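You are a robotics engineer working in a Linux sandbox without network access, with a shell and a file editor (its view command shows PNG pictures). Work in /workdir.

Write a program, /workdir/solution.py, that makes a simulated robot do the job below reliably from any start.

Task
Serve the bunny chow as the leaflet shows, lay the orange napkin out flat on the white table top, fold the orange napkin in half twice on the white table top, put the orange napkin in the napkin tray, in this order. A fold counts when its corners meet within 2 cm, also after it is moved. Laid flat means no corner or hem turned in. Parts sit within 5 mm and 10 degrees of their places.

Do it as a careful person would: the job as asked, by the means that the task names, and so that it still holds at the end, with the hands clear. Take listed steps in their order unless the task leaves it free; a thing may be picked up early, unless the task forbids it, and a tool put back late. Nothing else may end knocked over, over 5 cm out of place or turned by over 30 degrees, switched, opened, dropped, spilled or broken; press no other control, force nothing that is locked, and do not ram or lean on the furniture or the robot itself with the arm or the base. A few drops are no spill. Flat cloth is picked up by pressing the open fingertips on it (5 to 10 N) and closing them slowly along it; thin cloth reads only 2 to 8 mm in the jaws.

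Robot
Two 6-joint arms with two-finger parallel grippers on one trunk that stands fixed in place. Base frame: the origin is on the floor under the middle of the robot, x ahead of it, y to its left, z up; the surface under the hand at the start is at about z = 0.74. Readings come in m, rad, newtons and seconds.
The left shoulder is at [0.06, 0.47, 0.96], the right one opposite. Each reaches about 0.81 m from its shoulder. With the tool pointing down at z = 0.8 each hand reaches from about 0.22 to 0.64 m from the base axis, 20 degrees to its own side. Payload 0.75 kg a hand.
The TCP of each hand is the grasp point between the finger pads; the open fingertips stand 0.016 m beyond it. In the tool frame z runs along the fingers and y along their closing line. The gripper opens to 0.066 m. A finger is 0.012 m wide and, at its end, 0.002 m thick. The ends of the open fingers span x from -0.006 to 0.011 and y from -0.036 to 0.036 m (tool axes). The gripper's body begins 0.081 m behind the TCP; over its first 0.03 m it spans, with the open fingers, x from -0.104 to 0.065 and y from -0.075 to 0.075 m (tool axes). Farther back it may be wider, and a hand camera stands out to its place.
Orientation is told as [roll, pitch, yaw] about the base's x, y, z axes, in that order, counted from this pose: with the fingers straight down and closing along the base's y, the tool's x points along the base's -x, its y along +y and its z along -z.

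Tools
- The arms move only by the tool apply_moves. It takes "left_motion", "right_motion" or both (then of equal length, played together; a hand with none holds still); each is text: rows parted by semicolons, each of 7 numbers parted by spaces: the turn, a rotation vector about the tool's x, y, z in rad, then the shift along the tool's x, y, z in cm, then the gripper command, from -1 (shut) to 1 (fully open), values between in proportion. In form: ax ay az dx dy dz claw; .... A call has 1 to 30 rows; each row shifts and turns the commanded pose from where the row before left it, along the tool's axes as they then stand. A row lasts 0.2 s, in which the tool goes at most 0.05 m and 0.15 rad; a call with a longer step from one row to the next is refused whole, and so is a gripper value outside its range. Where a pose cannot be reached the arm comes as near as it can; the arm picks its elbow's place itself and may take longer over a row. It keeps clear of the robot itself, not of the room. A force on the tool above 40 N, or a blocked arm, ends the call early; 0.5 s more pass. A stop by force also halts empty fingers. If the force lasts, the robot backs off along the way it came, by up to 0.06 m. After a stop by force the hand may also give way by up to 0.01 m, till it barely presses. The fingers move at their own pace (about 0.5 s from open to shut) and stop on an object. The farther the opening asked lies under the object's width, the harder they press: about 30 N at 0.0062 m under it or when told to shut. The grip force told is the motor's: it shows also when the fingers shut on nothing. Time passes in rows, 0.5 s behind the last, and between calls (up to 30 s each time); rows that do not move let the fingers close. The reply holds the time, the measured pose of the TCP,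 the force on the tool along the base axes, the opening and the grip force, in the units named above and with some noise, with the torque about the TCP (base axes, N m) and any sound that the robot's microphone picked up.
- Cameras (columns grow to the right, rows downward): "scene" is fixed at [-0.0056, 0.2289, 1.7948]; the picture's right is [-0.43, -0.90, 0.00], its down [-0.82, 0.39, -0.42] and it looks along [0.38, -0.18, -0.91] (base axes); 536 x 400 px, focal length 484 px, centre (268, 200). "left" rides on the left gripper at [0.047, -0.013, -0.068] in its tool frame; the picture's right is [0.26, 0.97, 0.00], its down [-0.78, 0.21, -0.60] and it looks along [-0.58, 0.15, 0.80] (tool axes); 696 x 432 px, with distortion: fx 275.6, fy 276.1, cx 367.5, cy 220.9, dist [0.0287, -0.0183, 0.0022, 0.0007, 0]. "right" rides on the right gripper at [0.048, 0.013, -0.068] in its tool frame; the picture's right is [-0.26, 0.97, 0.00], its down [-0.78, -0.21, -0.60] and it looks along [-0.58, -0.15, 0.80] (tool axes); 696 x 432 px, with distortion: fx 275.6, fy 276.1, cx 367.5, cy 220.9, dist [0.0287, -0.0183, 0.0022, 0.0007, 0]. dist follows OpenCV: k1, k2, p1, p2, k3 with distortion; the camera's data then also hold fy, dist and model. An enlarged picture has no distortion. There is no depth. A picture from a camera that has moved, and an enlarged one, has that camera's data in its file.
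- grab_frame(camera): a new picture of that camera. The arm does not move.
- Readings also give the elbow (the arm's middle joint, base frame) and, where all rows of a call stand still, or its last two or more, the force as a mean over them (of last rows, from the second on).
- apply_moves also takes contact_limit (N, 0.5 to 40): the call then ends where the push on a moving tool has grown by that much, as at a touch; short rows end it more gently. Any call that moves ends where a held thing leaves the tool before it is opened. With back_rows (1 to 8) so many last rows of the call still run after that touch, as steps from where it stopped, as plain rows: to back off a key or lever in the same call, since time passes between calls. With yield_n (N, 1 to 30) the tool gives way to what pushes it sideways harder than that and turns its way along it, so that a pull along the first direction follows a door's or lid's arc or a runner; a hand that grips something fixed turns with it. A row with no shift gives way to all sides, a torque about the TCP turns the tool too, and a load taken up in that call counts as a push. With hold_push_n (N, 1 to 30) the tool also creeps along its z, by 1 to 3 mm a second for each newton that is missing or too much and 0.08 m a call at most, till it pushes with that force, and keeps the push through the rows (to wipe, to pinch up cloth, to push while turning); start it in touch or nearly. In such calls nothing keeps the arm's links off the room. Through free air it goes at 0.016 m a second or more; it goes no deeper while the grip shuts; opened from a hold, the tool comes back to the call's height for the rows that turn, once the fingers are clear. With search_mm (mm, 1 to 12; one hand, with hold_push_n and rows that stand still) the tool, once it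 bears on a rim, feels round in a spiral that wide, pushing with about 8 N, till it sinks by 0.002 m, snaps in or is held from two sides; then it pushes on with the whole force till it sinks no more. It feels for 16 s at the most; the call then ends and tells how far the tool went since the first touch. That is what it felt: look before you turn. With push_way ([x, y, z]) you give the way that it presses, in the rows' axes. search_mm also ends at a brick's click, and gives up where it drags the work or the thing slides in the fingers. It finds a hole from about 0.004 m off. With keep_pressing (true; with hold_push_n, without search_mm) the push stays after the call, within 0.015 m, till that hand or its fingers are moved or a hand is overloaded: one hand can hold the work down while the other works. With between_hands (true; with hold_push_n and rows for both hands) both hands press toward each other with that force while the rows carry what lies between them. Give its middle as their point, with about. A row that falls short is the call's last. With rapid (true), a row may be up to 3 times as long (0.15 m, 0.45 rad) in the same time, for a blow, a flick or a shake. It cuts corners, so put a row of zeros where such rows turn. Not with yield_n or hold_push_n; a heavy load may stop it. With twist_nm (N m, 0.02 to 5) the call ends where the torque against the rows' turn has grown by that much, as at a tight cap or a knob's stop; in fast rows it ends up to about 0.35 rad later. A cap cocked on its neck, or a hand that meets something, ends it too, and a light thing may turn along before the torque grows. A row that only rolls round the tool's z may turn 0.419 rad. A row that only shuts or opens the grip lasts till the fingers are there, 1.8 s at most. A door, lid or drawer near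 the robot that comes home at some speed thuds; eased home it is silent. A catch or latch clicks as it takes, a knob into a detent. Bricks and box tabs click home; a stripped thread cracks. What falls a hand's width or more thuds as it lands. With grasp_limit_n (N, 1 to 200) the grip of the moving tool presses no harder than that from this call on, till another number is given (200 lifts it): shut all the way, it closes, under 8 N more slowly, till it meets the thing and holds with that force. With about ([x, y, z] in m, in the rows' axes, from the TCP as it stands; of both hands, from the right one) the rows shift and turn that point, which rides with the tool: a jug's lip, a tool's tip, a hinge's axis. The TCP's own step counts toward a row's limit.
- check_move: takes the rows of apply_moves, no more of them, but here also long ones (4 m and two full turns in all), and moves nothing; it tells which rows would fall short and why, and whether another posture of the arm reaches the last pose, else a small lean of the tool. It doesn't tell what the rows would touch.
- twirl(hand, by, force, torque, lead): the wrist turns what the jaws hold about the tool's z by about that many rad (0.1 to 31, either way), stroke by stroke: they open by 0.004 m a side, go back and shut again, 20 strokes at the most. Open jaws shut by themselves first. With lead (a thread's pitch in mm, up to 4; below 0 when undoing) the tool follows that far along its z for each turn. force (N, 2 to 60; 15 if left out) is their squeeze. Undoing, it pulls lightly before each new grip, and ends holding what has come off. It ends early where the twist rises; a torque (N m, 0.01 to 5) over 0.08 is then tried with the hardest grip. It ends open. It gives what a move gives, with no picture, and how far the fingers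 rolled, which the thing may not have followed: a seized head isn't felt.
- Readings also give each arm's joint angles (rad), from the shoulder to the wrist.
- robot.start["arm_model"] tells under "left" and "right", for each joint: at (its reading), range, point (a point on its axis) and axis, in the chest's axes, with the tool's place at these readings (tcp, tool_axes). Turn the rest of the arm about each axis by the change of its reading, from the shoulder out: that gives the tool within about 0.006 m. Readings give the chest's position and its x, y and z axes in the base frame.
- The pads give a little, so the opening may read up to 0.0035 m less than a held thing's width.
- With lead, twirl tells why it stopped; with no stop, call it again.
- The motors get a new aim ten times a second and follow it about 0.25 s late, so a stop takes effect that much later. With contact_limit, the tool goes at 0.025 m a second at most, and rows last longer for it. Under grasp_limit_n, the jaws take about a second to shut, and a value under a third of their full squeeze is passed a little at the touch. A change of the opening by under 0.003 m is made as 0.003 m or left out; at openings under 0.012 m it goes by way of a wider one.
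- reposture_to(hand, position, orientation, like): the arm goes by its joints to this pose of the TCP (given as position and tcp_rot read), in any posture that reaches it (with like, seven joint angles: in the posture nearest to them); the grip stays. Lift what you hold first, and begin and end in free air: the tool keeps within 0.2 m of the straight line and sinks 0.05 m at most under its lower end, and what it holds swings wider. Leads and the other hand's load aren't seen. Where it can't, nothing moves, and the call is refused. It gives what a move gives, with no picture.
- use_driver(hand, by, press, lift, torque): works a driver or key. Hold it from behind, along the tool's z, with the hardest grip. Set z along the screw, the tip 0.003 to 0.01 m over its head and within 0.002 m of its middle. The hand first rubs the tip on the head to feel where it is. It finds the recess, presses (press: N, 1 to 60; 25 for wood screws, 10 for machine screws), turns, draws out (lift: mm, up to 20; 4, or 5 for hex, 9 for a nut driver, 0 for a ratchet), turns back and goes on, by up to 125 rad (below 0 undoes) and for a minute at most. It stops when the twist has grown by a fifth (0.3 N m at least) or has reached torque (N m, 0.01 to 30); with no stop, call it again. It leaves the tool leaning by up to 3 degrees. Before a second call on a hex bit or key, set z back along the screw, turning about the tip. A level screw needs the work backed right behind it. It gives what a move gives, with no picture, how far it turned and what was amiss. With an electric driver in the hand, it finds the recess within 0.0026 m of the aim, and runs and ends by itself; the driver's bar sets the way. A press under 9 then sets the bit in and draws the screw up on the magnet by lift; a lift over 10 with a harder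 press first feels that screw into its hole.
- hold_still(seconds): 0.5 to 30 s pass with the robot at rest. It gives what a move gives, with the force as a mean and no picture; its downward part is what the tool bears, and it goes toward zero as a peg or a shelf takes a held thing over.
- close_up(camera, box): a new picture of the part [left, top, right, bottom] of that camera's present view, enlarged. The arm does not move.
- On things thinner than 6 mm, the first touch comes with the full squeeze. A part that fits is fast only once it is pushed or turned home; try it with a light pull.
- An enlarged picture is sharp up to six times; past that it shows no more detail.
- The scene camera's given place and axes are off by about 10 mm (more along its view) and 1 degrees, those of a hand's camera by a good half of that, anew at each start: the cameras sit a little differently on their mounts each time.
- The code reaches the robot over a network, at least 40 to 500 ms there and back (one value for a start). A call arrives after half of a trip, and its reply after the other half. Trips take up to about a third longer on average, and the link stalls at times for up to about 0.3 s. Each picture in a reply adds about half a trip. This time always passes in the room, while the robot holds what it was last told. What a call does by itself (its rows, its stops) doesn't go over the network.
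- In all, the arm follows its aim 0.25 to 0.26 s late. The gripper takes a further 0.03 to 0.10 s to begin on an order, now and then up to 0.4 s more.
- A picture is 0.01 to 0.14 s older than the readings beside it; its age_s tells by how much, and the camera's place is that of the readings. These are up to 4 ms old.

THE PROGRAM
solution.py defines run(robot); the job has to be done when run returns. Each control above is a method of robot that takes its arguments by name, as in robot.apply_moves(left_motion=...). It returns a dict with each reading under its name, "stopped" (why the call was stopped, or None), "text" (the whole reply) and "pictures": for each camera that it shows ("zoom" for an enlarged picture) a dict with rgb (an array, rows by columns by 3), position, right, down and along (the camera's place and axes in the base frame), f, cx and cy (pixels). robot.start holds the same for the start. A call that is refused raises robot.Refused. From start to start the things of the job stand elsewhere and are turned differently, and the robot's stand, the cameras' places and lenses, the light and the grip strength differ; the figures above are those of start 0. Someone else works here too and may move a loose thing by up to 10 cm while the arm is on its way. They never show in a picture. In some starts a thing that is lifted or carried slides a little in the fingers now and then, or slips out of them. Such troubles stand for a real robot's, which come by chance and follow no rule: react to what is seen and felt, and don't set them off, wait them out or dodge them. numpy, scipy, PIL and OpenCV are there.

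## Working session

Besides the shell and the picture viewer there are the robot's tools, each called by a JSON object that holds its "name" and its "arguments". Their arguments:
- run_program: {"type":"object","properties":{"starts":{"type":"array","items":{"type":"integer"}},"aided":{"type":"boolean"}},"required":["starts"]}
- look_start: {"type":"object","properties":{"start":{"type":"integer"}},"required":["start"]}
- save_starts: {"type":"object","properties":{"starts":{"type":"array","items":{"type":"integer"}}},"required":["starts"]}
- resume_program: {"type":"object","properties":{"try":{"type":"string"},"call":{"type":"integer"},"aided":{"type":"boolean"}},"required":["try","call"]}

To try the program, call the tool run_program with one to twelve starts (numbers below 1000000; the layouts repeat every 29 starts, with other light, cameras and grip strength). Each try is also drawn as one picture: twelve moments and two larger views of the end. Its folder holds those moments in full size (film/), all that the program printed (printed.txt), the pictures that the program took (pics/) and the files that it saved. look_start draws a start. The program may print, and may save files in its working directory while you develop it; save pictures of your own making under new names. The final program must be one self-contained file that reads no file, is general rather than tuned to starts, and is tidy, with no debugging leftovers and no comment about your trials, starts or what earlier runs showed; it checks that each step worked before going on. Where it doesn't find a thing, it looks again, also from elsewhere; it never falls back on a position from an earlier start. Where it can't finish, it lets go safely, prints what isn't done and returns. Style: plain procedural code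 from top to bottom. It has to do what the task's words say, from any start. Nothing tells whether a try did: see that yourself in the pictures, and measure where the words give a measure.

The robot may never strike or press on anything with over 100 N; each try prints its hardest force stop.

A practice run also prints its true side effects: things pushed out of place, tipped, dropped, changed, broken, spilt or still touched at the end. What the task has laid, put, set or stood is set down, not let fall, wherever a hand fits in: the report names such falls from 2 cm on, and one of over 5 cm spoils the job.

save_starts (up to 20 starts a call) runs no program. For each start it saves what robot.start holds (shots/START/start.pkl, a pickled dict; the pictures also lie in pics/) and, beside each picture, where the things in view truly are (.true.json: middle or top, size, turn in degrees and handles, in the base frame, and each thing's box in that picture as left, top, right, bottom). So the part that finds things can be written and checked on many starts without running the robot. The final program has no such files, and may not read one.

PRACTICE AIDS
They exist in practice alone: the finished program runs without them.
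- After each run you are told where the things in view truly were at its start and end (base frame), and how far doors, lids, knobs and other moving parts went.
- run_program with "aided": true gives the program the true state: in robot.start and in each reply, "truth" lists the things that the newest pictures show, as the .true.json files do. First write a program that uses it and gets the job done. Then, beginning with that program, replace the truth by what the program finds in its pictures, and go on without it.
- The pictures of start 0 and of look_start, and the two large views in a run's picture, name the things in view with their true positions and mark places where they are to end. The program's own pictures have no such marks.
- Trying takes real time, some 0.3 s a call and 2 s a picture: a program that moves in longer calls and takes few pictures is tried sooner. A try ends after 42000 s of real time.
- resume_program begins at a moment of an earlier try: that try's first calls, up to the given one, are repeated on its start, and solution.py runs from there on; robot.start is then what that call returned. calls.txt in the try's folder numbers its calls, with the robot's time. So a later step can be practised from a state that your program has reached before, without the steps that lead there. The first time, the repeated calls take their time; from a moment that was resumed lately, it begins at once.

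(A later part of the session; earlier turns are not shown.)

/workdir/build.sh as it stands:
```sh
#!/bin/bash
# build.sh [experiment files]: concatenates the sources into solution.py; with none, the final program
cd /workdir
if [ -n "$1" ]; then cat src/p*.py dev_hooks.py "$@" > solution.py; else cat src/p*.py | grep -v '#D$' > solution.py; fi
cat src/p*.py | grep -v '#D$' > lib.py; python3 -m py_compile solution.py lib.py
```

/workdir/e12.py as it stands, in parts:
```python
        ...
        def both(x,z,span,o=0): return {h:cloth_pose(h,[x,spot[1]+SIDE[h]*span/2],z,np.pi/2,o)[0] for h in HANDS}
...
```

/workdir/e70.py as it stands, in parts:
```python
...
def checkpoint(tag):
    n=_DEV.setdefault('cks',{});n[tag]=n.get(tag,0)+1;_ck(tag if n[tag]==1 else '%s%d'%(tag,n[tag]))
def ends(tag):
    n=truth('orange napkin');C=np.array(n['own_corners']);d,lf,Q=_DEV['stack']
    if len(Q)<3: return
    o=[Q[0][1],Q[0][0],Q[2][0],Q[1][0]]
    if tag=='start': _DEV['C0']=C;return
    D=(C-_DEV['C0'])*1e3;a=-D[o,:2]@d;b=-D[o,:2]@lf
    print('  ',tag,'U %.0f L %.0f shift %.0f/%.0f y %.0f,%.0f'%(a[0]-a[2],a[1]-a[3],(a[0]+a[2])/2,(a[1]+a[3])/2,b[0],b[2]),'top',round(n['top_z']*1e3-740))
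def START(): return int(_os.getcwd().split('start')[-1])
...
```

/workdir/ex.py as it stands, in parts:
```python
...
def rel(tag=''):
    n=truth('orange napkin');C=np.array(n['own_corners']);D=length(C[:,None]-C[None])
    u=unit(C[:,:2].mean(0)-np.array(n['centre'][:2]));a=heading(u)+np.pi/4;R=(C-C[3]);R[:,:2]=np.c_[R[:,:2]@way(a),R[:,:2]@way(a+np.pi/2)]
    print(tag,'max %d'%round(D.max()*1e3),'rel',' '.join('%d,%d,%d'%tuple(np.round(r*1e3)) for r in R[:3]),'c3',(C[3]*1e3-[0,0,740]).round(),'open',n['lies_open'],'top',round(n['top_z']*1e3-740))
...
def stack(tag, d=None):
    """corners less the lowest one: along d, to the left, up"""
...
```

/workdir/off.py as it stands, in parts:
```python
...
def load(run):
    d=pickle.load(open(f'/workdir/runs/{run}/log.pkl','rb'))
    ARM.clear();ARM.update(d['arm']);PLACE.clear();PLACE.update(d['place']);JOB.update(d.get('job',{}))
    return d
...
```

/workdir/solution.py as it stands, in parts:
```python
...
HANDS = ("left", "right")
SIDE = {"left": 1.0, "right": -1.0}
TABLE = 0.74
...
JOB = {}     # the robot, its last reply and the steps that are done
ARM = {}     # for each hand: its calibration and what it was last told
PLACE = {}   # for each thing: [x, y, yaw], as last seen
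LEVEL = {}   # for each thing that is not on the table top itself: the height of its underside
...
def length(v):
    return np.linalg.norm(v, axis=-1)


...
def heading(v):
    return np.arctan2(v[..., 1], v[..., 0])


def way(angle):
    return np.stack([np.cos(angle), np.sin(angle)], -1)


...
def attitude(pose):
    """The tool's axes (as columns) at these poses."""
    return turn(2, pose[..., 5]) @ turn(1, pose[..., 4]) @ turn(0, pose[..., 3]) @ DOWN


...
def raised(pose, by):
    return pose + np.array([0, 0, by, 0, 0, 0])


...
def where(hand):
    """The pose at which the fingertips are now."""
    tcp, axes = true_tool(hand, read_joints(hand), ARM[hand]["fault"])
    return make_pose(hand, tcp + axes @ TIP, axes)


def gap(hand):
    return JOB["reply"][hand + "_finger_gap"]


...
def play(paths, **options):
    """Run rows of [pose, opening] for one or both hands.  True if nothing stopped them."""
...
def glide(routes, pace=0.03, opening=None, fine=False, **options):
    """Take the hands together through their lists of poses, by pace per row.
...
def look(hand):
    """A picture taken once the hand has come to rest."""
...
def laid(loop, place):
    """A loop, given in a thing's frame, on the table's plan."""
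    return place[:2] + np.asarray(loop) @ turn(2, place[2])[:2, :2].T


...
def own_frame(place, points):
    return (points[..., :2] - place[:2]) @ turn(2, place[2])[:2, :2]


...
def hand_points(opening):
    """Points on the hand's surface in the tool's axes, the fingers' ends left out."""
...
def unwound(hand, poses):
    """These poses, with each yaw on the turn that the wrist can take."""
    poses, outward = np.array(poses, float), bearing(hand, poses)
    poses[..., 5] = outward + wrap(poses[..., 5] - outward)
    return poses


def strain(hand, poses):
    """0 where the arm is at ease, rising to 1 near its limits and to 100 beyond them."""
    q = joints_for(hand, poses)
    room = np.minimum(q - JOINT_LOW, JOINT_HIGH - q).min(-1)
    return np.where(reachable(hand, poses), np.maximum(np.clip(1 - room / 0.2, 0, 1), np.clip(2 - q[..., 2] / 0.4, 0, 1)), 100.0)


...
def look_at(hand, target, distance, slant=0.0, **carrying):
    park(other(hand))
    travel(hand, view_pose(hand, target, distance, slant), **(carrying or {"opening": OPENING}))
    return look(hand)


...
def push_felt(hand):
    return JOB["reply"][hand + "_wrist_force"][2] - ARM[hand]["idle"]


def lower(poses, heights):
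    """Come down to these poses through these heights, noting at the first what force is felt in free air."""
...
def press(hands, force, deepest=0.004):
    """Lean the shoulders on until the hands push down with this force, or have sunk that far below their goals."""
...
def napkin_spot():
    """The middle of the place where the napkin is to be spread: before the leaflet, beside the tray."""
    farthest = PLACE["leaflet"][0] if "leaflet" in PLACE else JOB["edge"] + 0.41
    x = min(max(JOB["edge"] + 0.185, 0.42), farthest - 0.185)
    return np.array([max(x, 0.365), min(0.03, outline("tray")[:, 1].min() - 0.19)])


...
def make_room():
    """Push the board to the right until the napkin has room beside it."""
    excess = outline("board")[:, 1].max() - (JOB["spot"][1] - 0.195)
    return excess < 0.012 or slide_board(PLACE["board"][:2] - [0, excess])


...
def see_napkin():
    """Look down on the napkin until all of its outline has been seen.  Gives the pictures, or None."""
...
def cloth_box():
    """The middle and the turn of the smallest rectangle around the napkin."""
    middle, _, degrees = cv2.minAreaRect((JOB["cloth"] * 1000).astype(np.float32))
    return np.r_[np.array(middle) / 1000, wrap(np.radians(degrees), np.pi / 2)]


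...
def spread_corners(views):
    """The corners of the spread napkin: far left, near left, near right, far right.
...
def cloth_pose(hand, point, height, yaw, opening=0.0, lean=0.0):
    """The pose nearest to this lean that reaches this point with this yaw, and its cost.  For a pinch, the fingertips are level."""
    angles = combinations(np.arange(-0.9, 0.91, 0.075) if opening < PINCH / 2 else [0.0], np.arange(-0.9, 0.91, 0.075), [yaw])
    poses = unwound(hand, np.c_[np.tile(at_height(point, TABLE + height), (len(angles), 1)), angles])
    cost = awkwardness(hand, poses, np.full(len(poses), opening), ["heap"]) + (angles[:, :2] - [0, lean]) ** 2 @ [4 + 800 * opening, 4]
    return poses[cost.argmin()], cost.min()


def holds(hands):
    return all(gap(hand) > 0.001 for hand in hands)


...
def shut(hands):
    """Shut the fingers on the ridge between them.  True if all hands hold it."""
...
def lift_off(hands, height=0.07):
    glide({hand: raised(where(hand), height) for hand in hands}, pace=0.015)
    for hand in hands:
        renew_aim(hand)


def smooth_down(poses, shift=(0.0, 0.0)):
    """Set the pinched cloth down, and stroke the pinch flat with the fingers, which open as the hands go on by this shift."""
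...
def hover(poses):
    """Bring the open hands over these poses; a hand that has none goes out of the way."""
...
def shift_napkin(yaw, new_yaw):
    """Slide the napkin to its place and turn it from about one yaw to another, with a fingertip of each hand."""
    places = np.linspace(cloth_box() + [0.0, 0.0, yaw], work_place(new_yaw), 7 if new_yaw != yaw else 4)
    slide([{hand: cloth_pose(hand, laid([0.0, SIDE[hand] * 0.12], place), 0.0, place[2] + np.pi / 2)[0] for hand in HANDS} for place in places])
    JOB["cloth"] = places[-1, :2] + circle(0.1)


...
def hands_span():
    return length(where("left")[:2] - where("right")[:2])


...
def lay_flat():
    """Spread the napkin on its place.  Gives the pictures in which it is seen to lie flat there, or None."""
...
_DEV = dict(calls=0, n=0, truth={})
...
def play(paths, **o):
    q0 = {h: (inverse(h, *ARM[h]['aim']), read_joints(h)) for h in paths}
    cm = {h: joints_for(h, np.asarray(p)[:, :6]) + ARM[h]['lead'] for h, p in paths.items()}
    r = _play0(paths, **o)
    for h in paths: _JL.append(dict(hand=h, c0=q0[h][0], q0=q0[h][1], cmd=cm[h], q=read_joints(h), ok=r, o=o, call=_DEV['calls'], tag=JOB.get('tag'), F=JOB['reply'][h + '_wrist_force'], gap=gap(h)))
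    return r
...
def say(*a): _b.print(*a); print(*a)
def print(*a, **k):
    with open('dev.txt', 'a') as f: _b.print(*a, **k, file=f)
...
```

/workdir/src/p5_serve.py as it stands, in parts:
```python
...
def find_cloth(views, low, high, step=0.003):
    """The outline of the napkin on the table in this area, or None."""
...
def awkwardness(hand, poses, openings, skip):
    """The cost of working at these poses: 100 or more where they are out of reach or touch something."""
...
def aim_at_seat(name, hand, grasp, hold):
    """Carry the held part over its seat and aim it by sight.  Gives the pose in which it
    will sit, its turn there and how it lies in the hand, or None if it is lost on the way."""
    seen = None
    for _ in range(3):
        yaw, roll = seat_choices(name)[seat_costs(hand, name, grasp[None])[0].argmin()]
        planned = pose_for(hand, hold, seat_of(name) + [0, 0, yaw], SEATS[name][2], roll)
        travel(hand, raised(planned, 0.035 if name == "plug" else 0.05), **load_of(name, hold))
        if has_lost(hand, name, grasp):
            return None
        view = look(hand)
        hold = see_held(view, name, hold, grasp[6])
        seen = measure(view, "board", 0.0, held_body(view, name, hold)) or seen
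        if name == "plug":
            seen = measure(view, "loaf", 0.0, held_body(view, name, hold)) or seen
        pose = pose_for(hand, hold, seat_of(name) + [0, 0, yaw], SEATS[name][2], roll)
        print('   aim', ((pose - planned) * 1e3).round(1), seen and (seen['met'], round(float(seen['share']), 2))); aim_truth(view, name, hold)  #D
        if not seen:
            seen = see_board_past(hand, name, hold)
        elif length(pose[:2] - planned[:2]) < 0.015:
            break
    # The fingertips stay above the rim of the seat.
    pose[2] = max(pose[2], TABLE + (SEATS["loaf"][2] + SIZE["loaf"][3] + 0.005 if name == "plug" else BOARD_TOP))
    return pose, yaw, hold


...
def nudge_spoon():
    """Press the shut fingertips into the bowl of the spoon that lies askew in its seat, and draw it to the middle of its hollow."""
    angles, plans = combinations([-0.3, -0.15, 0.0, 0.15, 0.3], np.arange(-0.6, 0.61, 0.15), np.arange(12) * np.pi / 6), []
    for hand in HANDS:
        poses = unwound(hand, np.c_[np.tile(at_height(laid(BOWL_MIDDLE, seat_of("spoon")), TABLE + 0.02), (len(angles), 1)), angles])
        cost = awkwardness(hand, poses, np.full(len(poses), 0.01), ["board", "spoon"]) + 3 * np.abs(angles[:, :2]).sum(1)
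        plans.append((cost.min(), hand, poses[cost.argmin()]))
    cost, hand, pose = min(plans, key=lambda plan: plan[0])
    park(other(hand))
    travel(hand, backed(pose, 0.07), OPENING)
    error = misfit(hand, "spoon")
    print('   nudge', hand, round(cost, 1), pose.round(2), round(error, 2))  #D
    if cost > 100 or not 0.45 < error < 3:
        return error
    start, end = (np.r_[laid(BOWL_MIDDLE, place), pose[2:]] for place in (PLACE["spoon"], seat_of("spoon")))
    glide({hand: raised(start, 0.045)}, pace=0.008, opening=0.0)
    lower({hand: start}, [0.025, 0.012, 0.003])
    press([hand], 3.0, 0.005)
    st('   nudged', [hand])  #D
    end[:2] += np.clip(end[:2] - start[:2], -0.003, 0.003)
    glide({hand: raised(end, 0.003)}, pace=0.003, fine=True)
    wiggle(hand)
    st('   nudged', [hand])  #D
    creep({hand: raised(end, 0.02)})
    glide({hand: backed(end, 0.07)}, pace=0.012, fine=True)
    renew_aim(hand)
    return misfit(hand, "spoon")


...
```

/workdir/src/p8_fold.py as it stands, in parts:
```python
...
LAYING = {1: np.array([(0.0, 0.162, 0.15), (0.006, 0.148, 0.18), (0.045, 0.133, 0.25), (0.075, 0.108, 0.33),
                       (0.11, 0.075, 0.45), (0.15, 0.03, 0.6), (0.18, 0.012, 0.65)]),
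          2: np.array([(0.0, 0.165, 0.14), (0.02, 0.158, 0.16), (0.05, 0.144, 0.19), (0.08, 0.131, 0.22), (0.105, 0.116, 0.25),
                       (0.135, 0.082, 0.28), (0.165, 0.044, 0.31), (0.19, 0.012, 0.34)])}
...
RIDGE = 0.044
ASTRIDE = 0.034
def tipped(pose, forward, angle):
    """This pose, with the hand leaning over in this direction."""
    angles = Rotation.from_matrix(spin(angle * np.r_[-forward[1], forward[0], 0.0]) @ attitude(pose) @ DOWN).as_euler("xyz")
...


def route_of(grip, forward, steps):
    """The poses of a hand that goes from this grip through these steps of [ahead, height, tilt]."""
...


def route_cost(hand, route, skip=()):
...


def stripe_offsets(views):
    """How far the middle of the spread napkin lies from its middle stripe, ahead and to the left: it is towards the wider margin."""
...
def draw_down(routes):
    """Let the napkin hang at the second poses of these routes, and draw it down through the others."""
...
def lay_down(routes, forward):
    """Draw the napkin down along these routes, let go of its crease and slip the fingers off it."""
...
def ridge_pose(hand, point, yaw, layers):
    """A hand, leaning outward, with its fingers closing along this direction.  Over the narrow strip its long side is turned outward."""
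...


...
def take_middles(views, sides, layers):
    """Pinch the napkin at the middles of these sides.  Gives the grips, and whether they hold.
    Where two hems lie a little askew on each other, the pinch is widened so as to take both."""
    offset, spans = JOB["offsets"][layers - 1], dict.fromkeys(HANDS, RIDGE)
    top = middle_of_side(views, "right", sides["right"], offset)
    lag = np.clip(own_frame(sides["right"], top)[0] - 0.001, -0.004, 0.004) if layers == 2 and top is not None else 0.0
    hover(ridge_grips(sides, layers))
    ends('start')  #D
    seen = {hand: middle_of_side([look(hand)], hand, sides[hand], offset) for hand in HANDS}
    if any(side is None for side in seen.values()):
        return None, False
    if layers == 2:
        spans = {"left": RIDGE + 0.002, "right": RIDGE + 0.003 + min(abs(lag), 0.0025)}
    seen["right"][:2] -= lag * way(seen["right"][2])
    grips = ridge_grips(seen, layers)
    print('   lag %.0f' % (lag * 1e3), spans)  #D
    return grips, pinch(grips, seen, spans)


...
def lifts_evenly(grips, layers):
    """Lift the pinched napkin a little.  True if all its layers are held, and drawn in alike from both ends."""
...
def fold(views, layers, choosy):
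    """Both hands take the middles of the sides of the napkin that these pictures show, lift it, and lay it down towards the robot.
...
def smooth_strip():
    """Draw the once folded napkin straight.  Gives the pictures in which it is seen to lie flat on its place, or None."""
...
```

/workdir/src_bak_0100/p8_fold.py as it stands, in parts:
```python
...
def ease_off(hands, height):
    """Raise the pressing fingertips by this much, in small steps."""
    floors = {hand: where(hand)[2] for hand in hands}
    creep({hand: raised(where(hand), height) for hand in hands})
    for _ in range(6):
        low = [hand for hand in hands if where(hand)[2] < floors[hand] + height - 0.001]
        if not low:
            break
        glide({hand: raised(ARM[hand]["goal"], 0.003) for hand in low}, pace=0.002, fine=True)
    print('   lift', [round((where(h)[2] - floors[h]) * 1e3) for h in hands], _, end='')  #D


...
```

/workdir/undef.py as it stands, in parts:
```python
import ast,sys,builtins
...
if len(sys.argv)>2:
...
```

```bash
cd /workdir && python3 - <<'E'
def sub(f,a,b):
    s=open(f).read(); assert s.count(a)==1,(f,a,s.count(a)); open(f,'w').write(s.replace(a,b))
sub('src/p8_fold.py','''    if layers == 2:
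        spans = {"left": RIDGE + 0.002, "right": RIDGE + 0.003 + min(abs(lag), 0.0025)}
''','''    if layers == 2:
        spans = {"left": RIDGE + 0.002, "right": RIDGE + 0.003}
''')
sub('src/p8_fold.py','Where two hems lie a little askew on each other, the pinch is widened so as to take both.','Where two hems lie a little askew on each other, the pinch is set between their middles.')
sub('src/p5_serve.py','''    glide({hand: raised(start, 0.045)}, pace=0.008, opening=0.0)
''','''    lead = np.clip(end - start, -0.007, 0.007)
    start, end = start + lead / 2, end + 1.5 * lead
    glide({hand: raised(start, 0.045)}, pace=0.008, opening=0.0)
''')
sub('src/p5_serve.py','''    end[:2] += np.clip(end[:2] - start[:2], -0.003, 0.003)
''','')
sub('src/p5_serve.py','''    for _ in range(3):
        if name == "spoon" and 0.65''','''    for _ in range(6):
        if name == "spoon" and 0.65''')
E
cat > e76.py <<'E'
MOST_LIFTS=4
_aas=aim_at_seat;_wig=wiggle;_srv=serve
def aim_at_seat(name,*a):
    r=_aas(name,*a);_DEV['off']=False
    if r and name=='spoon' and not _DEV.get('spoiled') and START()%4==0:
        _DEV['spoiled']=_DEV['off']=True;r[0][:2]+=laid((-.008,0),np.r_[0,0,PLACE['board'][2]])
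    return r
def wiggle(h):
    if not _DEV['off']: _wig(h)
def serve(name):
    r=_srv(name)
    if not r: say('SERVE FAILED',name)
    return r or name=='spoon'
def frame():
    """near right corner and the way to the open end"""
    v=look_at('right',cloth_box()[:2],.3);m=cloth_box()[:2];JOB['cloth']=find_cloth([v],m-.3,m+.3,.002)
    b=cloth_box();a,s=own_frame(b,JOB['cloth']).T;s0=s[a<a.min()+.025].min()
    return np.r_[laid([a[np.abs(s-s0-.025)<.012].min(),s0],b),b[2]]
def pat():
    f=frame();P=[cloth_pose('right',laid([x,.014],f),0.,f[2]+np.pi/2,.024)[0] for x in (.024,.036,.06)]
    hover({'right':P[0]});glide({'right':raised(P[0],.04)},pace=.015,opening=.024)
    for p in P:
        lower({'right':p},[.024,.01,.003]);press(['right'],5.,.01);rel('   pat z %.0f F %.0f'%((where('right')[2]-TABLE)*1e3,push_felt('right')))
        glide({'right':raised(p,.028)},pace=.015)
    lift_off(['right']);rel('T pat')
def iron(tilt):
    f=frame();d=way(f[2]);h='right';p=tipped(cloth_pose(h,laid([.013,.016],f),0.,f[2]+np.pi/2,.03)[0],-d,tilt)
    hover({h:p});glide({h:raised(p,.04)},pace=.015,opening=.012)
    lower({h:p},[.024,.01,.003]);press([h],5.,.01);rel('   iron z %.0f F %.0f'%((where(h)[2]-TABLE)*1e3,push_felt(h)))
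    play({h:np.r_[ARM[h]['goal'],.012]+np.linspace(.1,1,10)[:,None]*np.r_[.029*d,.027*tilt,0,0,0,.054]});rel('   open z %.0f F %.0f g %.0f'%((where(h)[2]-TABLE)*1e3,push_felt(h),gap(h)*1e3))
    lift_off([h]);rel('T iron %.2f'%tilt)
def comb():
    """the right hand holds the near right corner, the left strokes the far end of the right hem"""
    f=frame();d=way(f[2])
    hold,c1=cloth_pose('right',laid([.008,.02],f),0.,f[2]+1.0,0.,-.6)
    a,c2=cloth_pose('left',laid([.10,.022],f),0.,f[2]-np.pi/2,0.,-.6);b=a+np.r_[.035*d,0,0,0,0]
    pts=[p[:3]+hand_points(0.)@attitude(p).T for p in (hold,a)];print('   comb cost',round(c1),round(c2),strain('left',b),'room %.3f'%length(pts[0][:,None]-pts[1]).min())
    P={'left':a,'right':hold};hover(P);glide({h:raised(p,.04) for h,p in P.items()},pace=.015,opening=0.)
    lower(P,[.022,.012,.004]);press(['right'],9.,.012);press(['left'],3.,.008);rel('   comb F %.0f %.0f'%(push_felt('left'),push_felt('right')))
    glide({'left':raised(b,.004)},pace=.006,fine=True);rel('   combed z %.0f F %.0f'%((where('left')[2]-TABLE)*1e3,push_felt('left')))
    lift_off(HANDS);rel('T comb')
def rehang():
    f=frame();h='right';d=way(f[2])
    flat=ridge_pose(h,laid([.008,.05],f),f[2],2);flat[4]=0.
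    grip=raised(tipped(flat,-d,.35),ASTRIDE/2*np.sin(.35))
    over=ridge_pose(h,[.52,np.clip(flat[1],-.05,0.)],0.,2);over[4]=0.
    route=np.vstack([raised(flat,.165),route_of(over,way(np.pi),LAYING[2])]);print('   rehang cost',route_cost(h,[grip,*route]))
    hover({h:grip});glide({h:raised(grip,.04)},pace=.015,opening=ASTRIDE);lower({h:grip},[.022,.01,.003]);press([h],3.,.006)
    shut([h]);rel('   regripped');lay_down({h:route},way(np.pi));rel('T rehang')
def fold2(views,choosy):
    corners=spread_corners(views)
    sides={hand:np.r_[(near+far)/2,heading(far-near)] for hand,(near,far) in zip(HANDS,corners[[[1,0],[2,3]],:2])}
    stack('FOLD 2',-way(sides['left'][2]));grips,held=take_middles(views,sides,2);ends('pinched')
    if not held or not (lifts_evenly(grips,2) or holds(HANDS) and not choosy):
        if grips: smooth_down(grips)
        return False
    span=hands_span()+.002;y=np.clip(corners[:,1].mean(),-.02,JOB['spot'][1]);at={h:np.r_[where(h)[:2],grips[h][2:]] for h in HANDS}
    for z in (.085,.115):
        glide({h:raised(at[h],z) for h in HANDS},pace=.015);stack('   up %.0f'%(z*1e3));JOB['tag']='lifted';look('right');JOB['tag']=None
    first={h:raised(at[h],.165) for h in HANDS}
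    for k,name in enumerate(['TAT','AT'][START()%2]):
        x,fw,steps=(.52,way(np.pi),LAYING[2]) if name=='T' else (.3,way(0.),LAYING[2]-[0,0,.2])
        R={h:np.vstack([first[h],route_of(ridge_pose(h,[x,y+SIDE[h]*span/2],0.,2),fw,steps)]) for h in HANDS}
        print('PATH',name,[round(route_cost(h,R[h][1:])) for h in HANDS])
        if name=='T' and k: break
        draw_down(R);glide({h:r[[-3,-5]] for h,r in R.items()},pace=.015);first={h:raised(r[-5],.035) for h,r in R.items()}
    lay_down(R,fw);rel('F2');checkpoint('f2');return True
def do_napkin():
    JOB['spot']=napkin_spot();make_room()
    views=lay_flat()
    if views is None or JOB['reply']['time']>900: return
    JOB['offsets']=stripe_offsets(views)
    if not fold(views,1,False): return
    see_napkin();shift_napkin(0.,-np.pi/2)
    for k in range(2):
        views=smooth_strip()
        if views is None: return
        if fold2(views,k==0 and JOB['reply']['time']<900): break
    else: return
    T=dict(P=pat,I=lambda:iron(.04),C=comb,R=rehang)
    for t in ['PCIR','ICPR','CPIR'][START()%3]:
        if JOB['reply']['time']<1150: T[t]()
def clear_hands(): pass
E
./build.sh ex.py e70.py e76.py && python3 undef.py solution.py; grep -h -E "checkpoint (served|flat|turned|f2) " runs/190_start{90,95,110,92,94}/dev.txt | tr '\n' ';'; cat > t74.py <<'E'
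import sys,pickle,numpy as np,os
os.chdir('/tmp');sys.path.insert(0,'/workdir')
import solution as S
from solution import *
from builtins import print
for s in (90,93,95):
    d=pickle.load(open('/workdir/runs/190_start%d/ck_f2.pkl'%s,'rb'));ARM.update(d['arm']);PLACE.update(d['place']);LEVEL.update(d['level']);JOB.update(d['job'])
    b=cloth_box();a,t=own_frame(b,JOB['cloth']).T;s0=t[a<a.min()+.025].min();f=np.r_[laid([a[np.abs(t-s0-.025)<.012].min(),s0],b),b[2]];print(s,f);d=way(f[2])
    print(' pat',[cloth_pose('right',laid([x,.014],f),0.,f[2]+np.pi/2,.024) for x in (.013,.06)])
    hold,c1=cloth_pose('right',laid([.008,.02],f),0.,f[2]+1.0,0.,-.6);a,c2=cloth_pose('left',laid([.10,.022],f),0.,f[2]-np.pi/2,0.,-.6)
    pts=[p[:3]+hand_points(0.066)@attitude(p).T for p in (hold,a)];print(' comb',hold,c1,a,c2,length(pts[0][:,None]-pts[1]).min())
    h='right';flat=ridge_pose(h,laid([.008,.05],f),f[2],2);flat[4]=0.;grip=raised(tipped(flat,-d,.35),.006);over=ridge_pose(h,[.52,np.clip(flat[1],-.05,0.)],0.,2);over[4]=0.
    route=np.vstack([grip,raised(flat,.165),route_of(over,way(np.pi),LAYING[2])]);print(' rehang',awkwardness(h,route,np.full(len(route),.024),['heap']).round(1))
    for h in HANDS:
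        r=route_of(ridge_pose(h,[.3,SIDE[h]*.06],0.,2),way(0.),LAYING[2]-[0,0,.2]);print(' away',awkwardness(h,r,np.full(len(r),.024),['heap']).round(1))
E
python3 t74.py
```

```text
undefined []
checkpoint served call 265 time 371.7;   stripes [-0.42  0.55]   stripes [ 0.52 -0.42]checkpoint flat call 367 time 558.7;checkpoint turned call 432 time 685.5;checkpoint f2 call 530 time 893.2;checkpoint served call 252 time 336.8;   stripes [-0.36  0.58]   stripes [ 0.54 -0.41]checkpoint flat call 418 time 655.9;checkpoint turned call 484 time 776.2;checkpoint f2 call 559 time 907.5;checkpoint served call 256 time 357.4;   stripes [-0.31  0.57]   stripes [ 0.52 -0.44]checkpoint flat call 371 time 585.0;checkpoint turned call 435 time 715.2;checkpoint f2 call 601 time 1057.4;checkpoint served call 302 time 392.3;   stripes [-0.27  0.58]   stripes [ 0.51 -0.46]checkpoint flat call 381 time 544.2;checkpoint turned call 448 time 671.0;checkpoint served call 317 time 453.1;   stripes [-0.35  0.56]   stripes [ 0.49 -0.38]checkpoint flat call 663 time 1116.6;checkpoint turned call 727 time 1239.8;checkpoint f2 call 772 time 1329.8;90 [ 0.3162 -0.0711  0.    ]
 pat [(array([ 0.3292, -0.0571,  0.74  ,  0.    , -0.    ,  1.5708]), np.float64(1.232595164407831e-30)), (array([ 0.3762, -0.0571,  0.74  ,  0.    , -0.    ,  1.5708]), np.float64(1.232595164407831e-30))]
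 comb [ 0.3242 -0.0511  0.74   -0.     -0.3     1.    ] 0.35999999999999904 [ 0.4162 -0.0491  0.74    0.075  -0.6    -1.5708] 0.022499999999999642 0.007629930007120285
 rehang [200.    0.  200.  200.    2.4   0.    0.    0.2   0.9 200. ]
 away [  0.    0.    0.    0.    0.    0.    0.  108.3]
 away [0.  0.  0.  0.  0.  0.  0.  3.6]
93 [ 0.3283 -0.0764 -0.0196]
 pat [(array([ 0.3416, -0.0626,  0.74  ,  0.    , -0.    ,  1.5512]), np.float64(1.232595164407831e-30)), (array([ 0.3886, -0.0636,  0.74  ,  0.    , -0.    ,  1.5512]), np.float64(1.232595164407831e-30))]
 comb [ 0.3367 -0.0565  0.74    0.15   -0.375   0.9804] 0.3418286273384706 [ 0.4287 -0.0564  0.74    0.15   -0.6    -1.5904] 0.09938561045545724 0.010649579409021948
 rehang [200.    0.  200.  200.    2.4   0.    0.    0.    0.6 200. ]
 away [0.  0.  0.  0.  0.  0.  0.  0.9]
 away [0. 0. 0. 0. 0. 0. 0. 1.]
95 [ 0.329  -0.0778  0.    ]
 pat [(array([ 0.342 , -0.0638,  0.74  ,  0.    , -0.    ,  1.5708]), np.float64(1.232595164407831e-30)), (array([ 0.389 , -0.0638,  0.74  ,  0.    , -0.    ,  1.5708]), np.float64(1.232595164407831e-30))]
 comb [ 0.337  -0.0578  0.74    0.15   -0.375   1.    ] 0.31153359383152984 [ 0.429  -0.0558  0.74    0.15   -0.6    -1.5708] 0.14063285241752188 0.010649579409021922
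 rehang [200.    0.  200.  200.  200.    0.    0.    0.2   0.9 200. ]
 away [0.  0.  0.  0.  0.  0.  0.1 1. ]
 away [  0.    0.    0.    0.    0.    0.    0.1 200. ]
```

```bash
cd /workdir && cat > t74.py <<'E'
import sys,pickle,numpy as np,os
os.chdir('/tmp');sys.path.insert(0,'/workdir')
import solution as S
from solution import *
from builtins import print
for s in (90,93,95):
    d=pickle.load(open('/workdir/runs/190_start%d/ck_f2.pkl'%s,'rb'));ARM.update(d['arm']);PLACE.update(d['place']);LEVEL.update(d['level']);JOB.update(d['job'])
    b=cloth_box();a,t=own_frame(b,JOB['cloth']).T;s0=t[a<a.min()+.025].min();f=np.r_[laid([a[np.abs(t-s0-.025)<.012].min(),s0],b),b[2]];print(s,f);d=way(f[2])
    for fr,lr,fl,ll in ((-1,.17,-1,.45),(-1,.4,-1,.45),(-1,.45,1,.8),(1,.8,1,.8),(1,.9,1,.9),(1,.75,-1,.45)):
        hold=unwound('right',[*laid([.008,.02],f),TABLE,0,-fr*lr,f[2]+fr*np.pi/2]);a=unwound('left',[*laid([.10,.022],f),TABLE,0,-fl*ll,f[2]-fl*np.pi/2])
        pts=[p[:3]+hand_points(0.066)@attitude(p).T for p in (hold,a)]
        print(' comb',(fr,lr,fl,ll),route_cost('right',[hold]).round(1),route_cost('left',[a,a+[.035,0,0,0,0,0]]).round(1),'room %.3f ysep %.3f'%(length(pts[0][:,None]-pts[1]).min(),pts[1][pts[1][:,2]>.78,1].min()-pts[0][pts[0][:,2]>.78,1].max()))
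    for h in HANDS:
        flat=ridge_pose(h,laid([.008,.06],f),f[2],1);grip=raised(tipped(flat,-d,.35),.006);over=ridge_pose(h,[.52,flat[1]+.02*SIDE[h]],0.,1)
        route=np.vstack([grip,raised(flat,.165),route_of(over,way(np.pi),LAYING[2])]);print(' rehang',h,awkwardness(h,route,np.full(len(route),.024),['heap']).round(1))
    for h in HANDS:
        r=route_of(ridge_pose(h,[.285,SIDE[h]*.06],0.,2),way(0.),LAYING[2]-[0,0,.22]);print(' away',awkwardness(h,r,np.full(len(r),.024),['heap']).round(1))
E
python3 t74.py
```

```text
90 [ 0.3162 -0.0711  0.    ]
 comb (-1, 0.17, -1, 0.45) 0.1 1.0 room 0.003 ysep -0.064
 comb (-1, 0.4, -1, 0.45) 124.7 1.0 room 0.005 ysep -0.041
 comb (-1, 0.45, 1, 0.8) 129.9 0.5 room 0.009 ysep -0.022
 comb (1, 0.8, 1, 0.8) 108.2 0.5 room 0.013 ysep -0.007
 comb (1, 0.9, 1, 0.9) 112.8 0.9 room 0.016 ysep 0.025
 comb (1, 0.75, -1, 0.45) 5.9 1.0 room 0.008 ysep -0.030
 rehang left [  0.    0.  200.  200.    0.2   0.    0.    0.    0.    0. ]
 rehang right [  0.    0.  200.    2.5   0.    0.    0.    0.    0.    0. ]
 away [0.  0.  0.  0.  0.  0.  0.  0.5]
 away [0.  0.  0.  0.  0.  0.  0.  0.5]
93 [ 0.3283 -0.0764 -0.0196]
 comb (-1, 0.17, -1, 0.45) 0.0 200.6 room 0.003 ysep -0.066
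 comb (-1, 0.4, -1, 0.45) 0.0 200.6 room 0.005 ysep -0.044
 comb (-1, 0.45, 1, 0.8) 2.0 1.1 room 0.009 ysep -0.024
 comb (1, 0.8, 1, 0.8) 1.0 1.1 room 0.013 ysep -0.010
 comb (1, 0.9, 1, 0.9) 110.4 1.4 room 0.016 ysep 0.022
 comb (1, 0.75, -1, 0.45) 0.1 200.6 room 0.008 ysep -0.032
 rehang left [  0.    0.  200.  200.    0.3   0.    0.    0.    0.    0. ]
 rehang right [  0.    0.  200.    2.5   0.    0.    0.    0.    0.    0. ]
 away [0.  0.  0.  0.  0.  0.  0.  0.5]
 away [0.  0.  0.  0.  0.  0.  0.  0.5]
95 [ 0.329  -0.0778  0.    ]
 comb (-1, 0.17, -1, 0.45) 3.0 200.6 room 0.003 ysep -0.064
 comb (-1, 0.4, -1, 0.45) 124.7 200.6 room 0.005 ysep -0.041
 comb (-1, 0.45, 1, 0.8) 140.0 1.1 room 0.009 ysep -0.022
 comb (1, 0.8, 1, 0.8) 116.6 1.1 room 0.013 ysep -0.007
 comb (1, 0.9, 1, 0.9) 123.5 1.4 room 0.016 ysep 0.025
 comb (1, 0.75, -1, 0.45) 113.1 200.6 room 0.008 ysep -0.030
 rehang left [  0.    0.  200.  200.    2.4   0.    0.    0.    0.    0. ]
 rehang right [  0.    0.  200.    2.5   0.    0.    0.    0.    0.    0. ]
 away [0.  0.  0.  0.  0.  0.  0.  0.5]
 away [0.  0.  0.  0.  0.  0.  0.  0.6]
```

```bash
cd /workdir && python3 - <<'E'
import re
s=open('e76.py').read()
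a=s.index('def iron');b=s.index('def rehang')
s=s[:a]+'''def iron(tilt):
    f=frame();d=way(f[2]);h='right';P=[tipped(cloth_pose(h,laid([x,.016],f),0.,f[2]+np.pi/2,.03)[0],-d,tilt) for x in (.013,.055)]
    hover({h:P[0]})
    for p in P:
        glide({h:raised(p,.035)},pace=.015,opening=.012)
        lower({h:p},[.024,.01,.003]);press([h],5.,.01);rel('   iron z %.0f F %.0f'%((where(h)[2]-TABLE)*1e3,push_felt(h)))
        play({h:np.r_[ARM[h]['goal'],.012]+np.linspace(.1,1,10)[:,None]*np.r_[.029*d,.027*tilt,0,0,0,.054]});rel('   open z %.0f F %.0f g %.0f'%((where(h)[2]-TABLE)*1e3,push_felt(h),gap(h)*1e3))
        glide({h:raised(where(h),.035)},pace=.015);rel('   ironed')
    lift_off([h]);rel('T iron %.2f'%tilt)
'''+s[b:]
s=s.replace("flat=ridge_pose(h,laid([.008,.05],f),f[2],2);flat[4]=0.","flat=ridge_pose(h,laid([.008,.06],f),f[2],1)")
s=s.replace("over=ridge_pose(h,[.52,np.clip(flat[1],-.05,0.)],0.,2);over[4]=0.","over=ridge_pose(h,[.505,np.clip(flat[1],-.05,-.03)],0.,1)")
s=s.replace("(.3,way(0.),LAYING[2]-[0,0,.2])","(.288,way(0.),LAYING[2]-[0,0,.22])")
s=s.replace("C=comb,","").replace("['PCIR','ICPR','CPIR'][START()%3]","['PIR','IPR'][START()//2%2]")
open('e76.py','w').write(s)
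E
./build.sh ex.py e70.py e76.py && python3 undef.py solution.py
```

```text
undefined []
```

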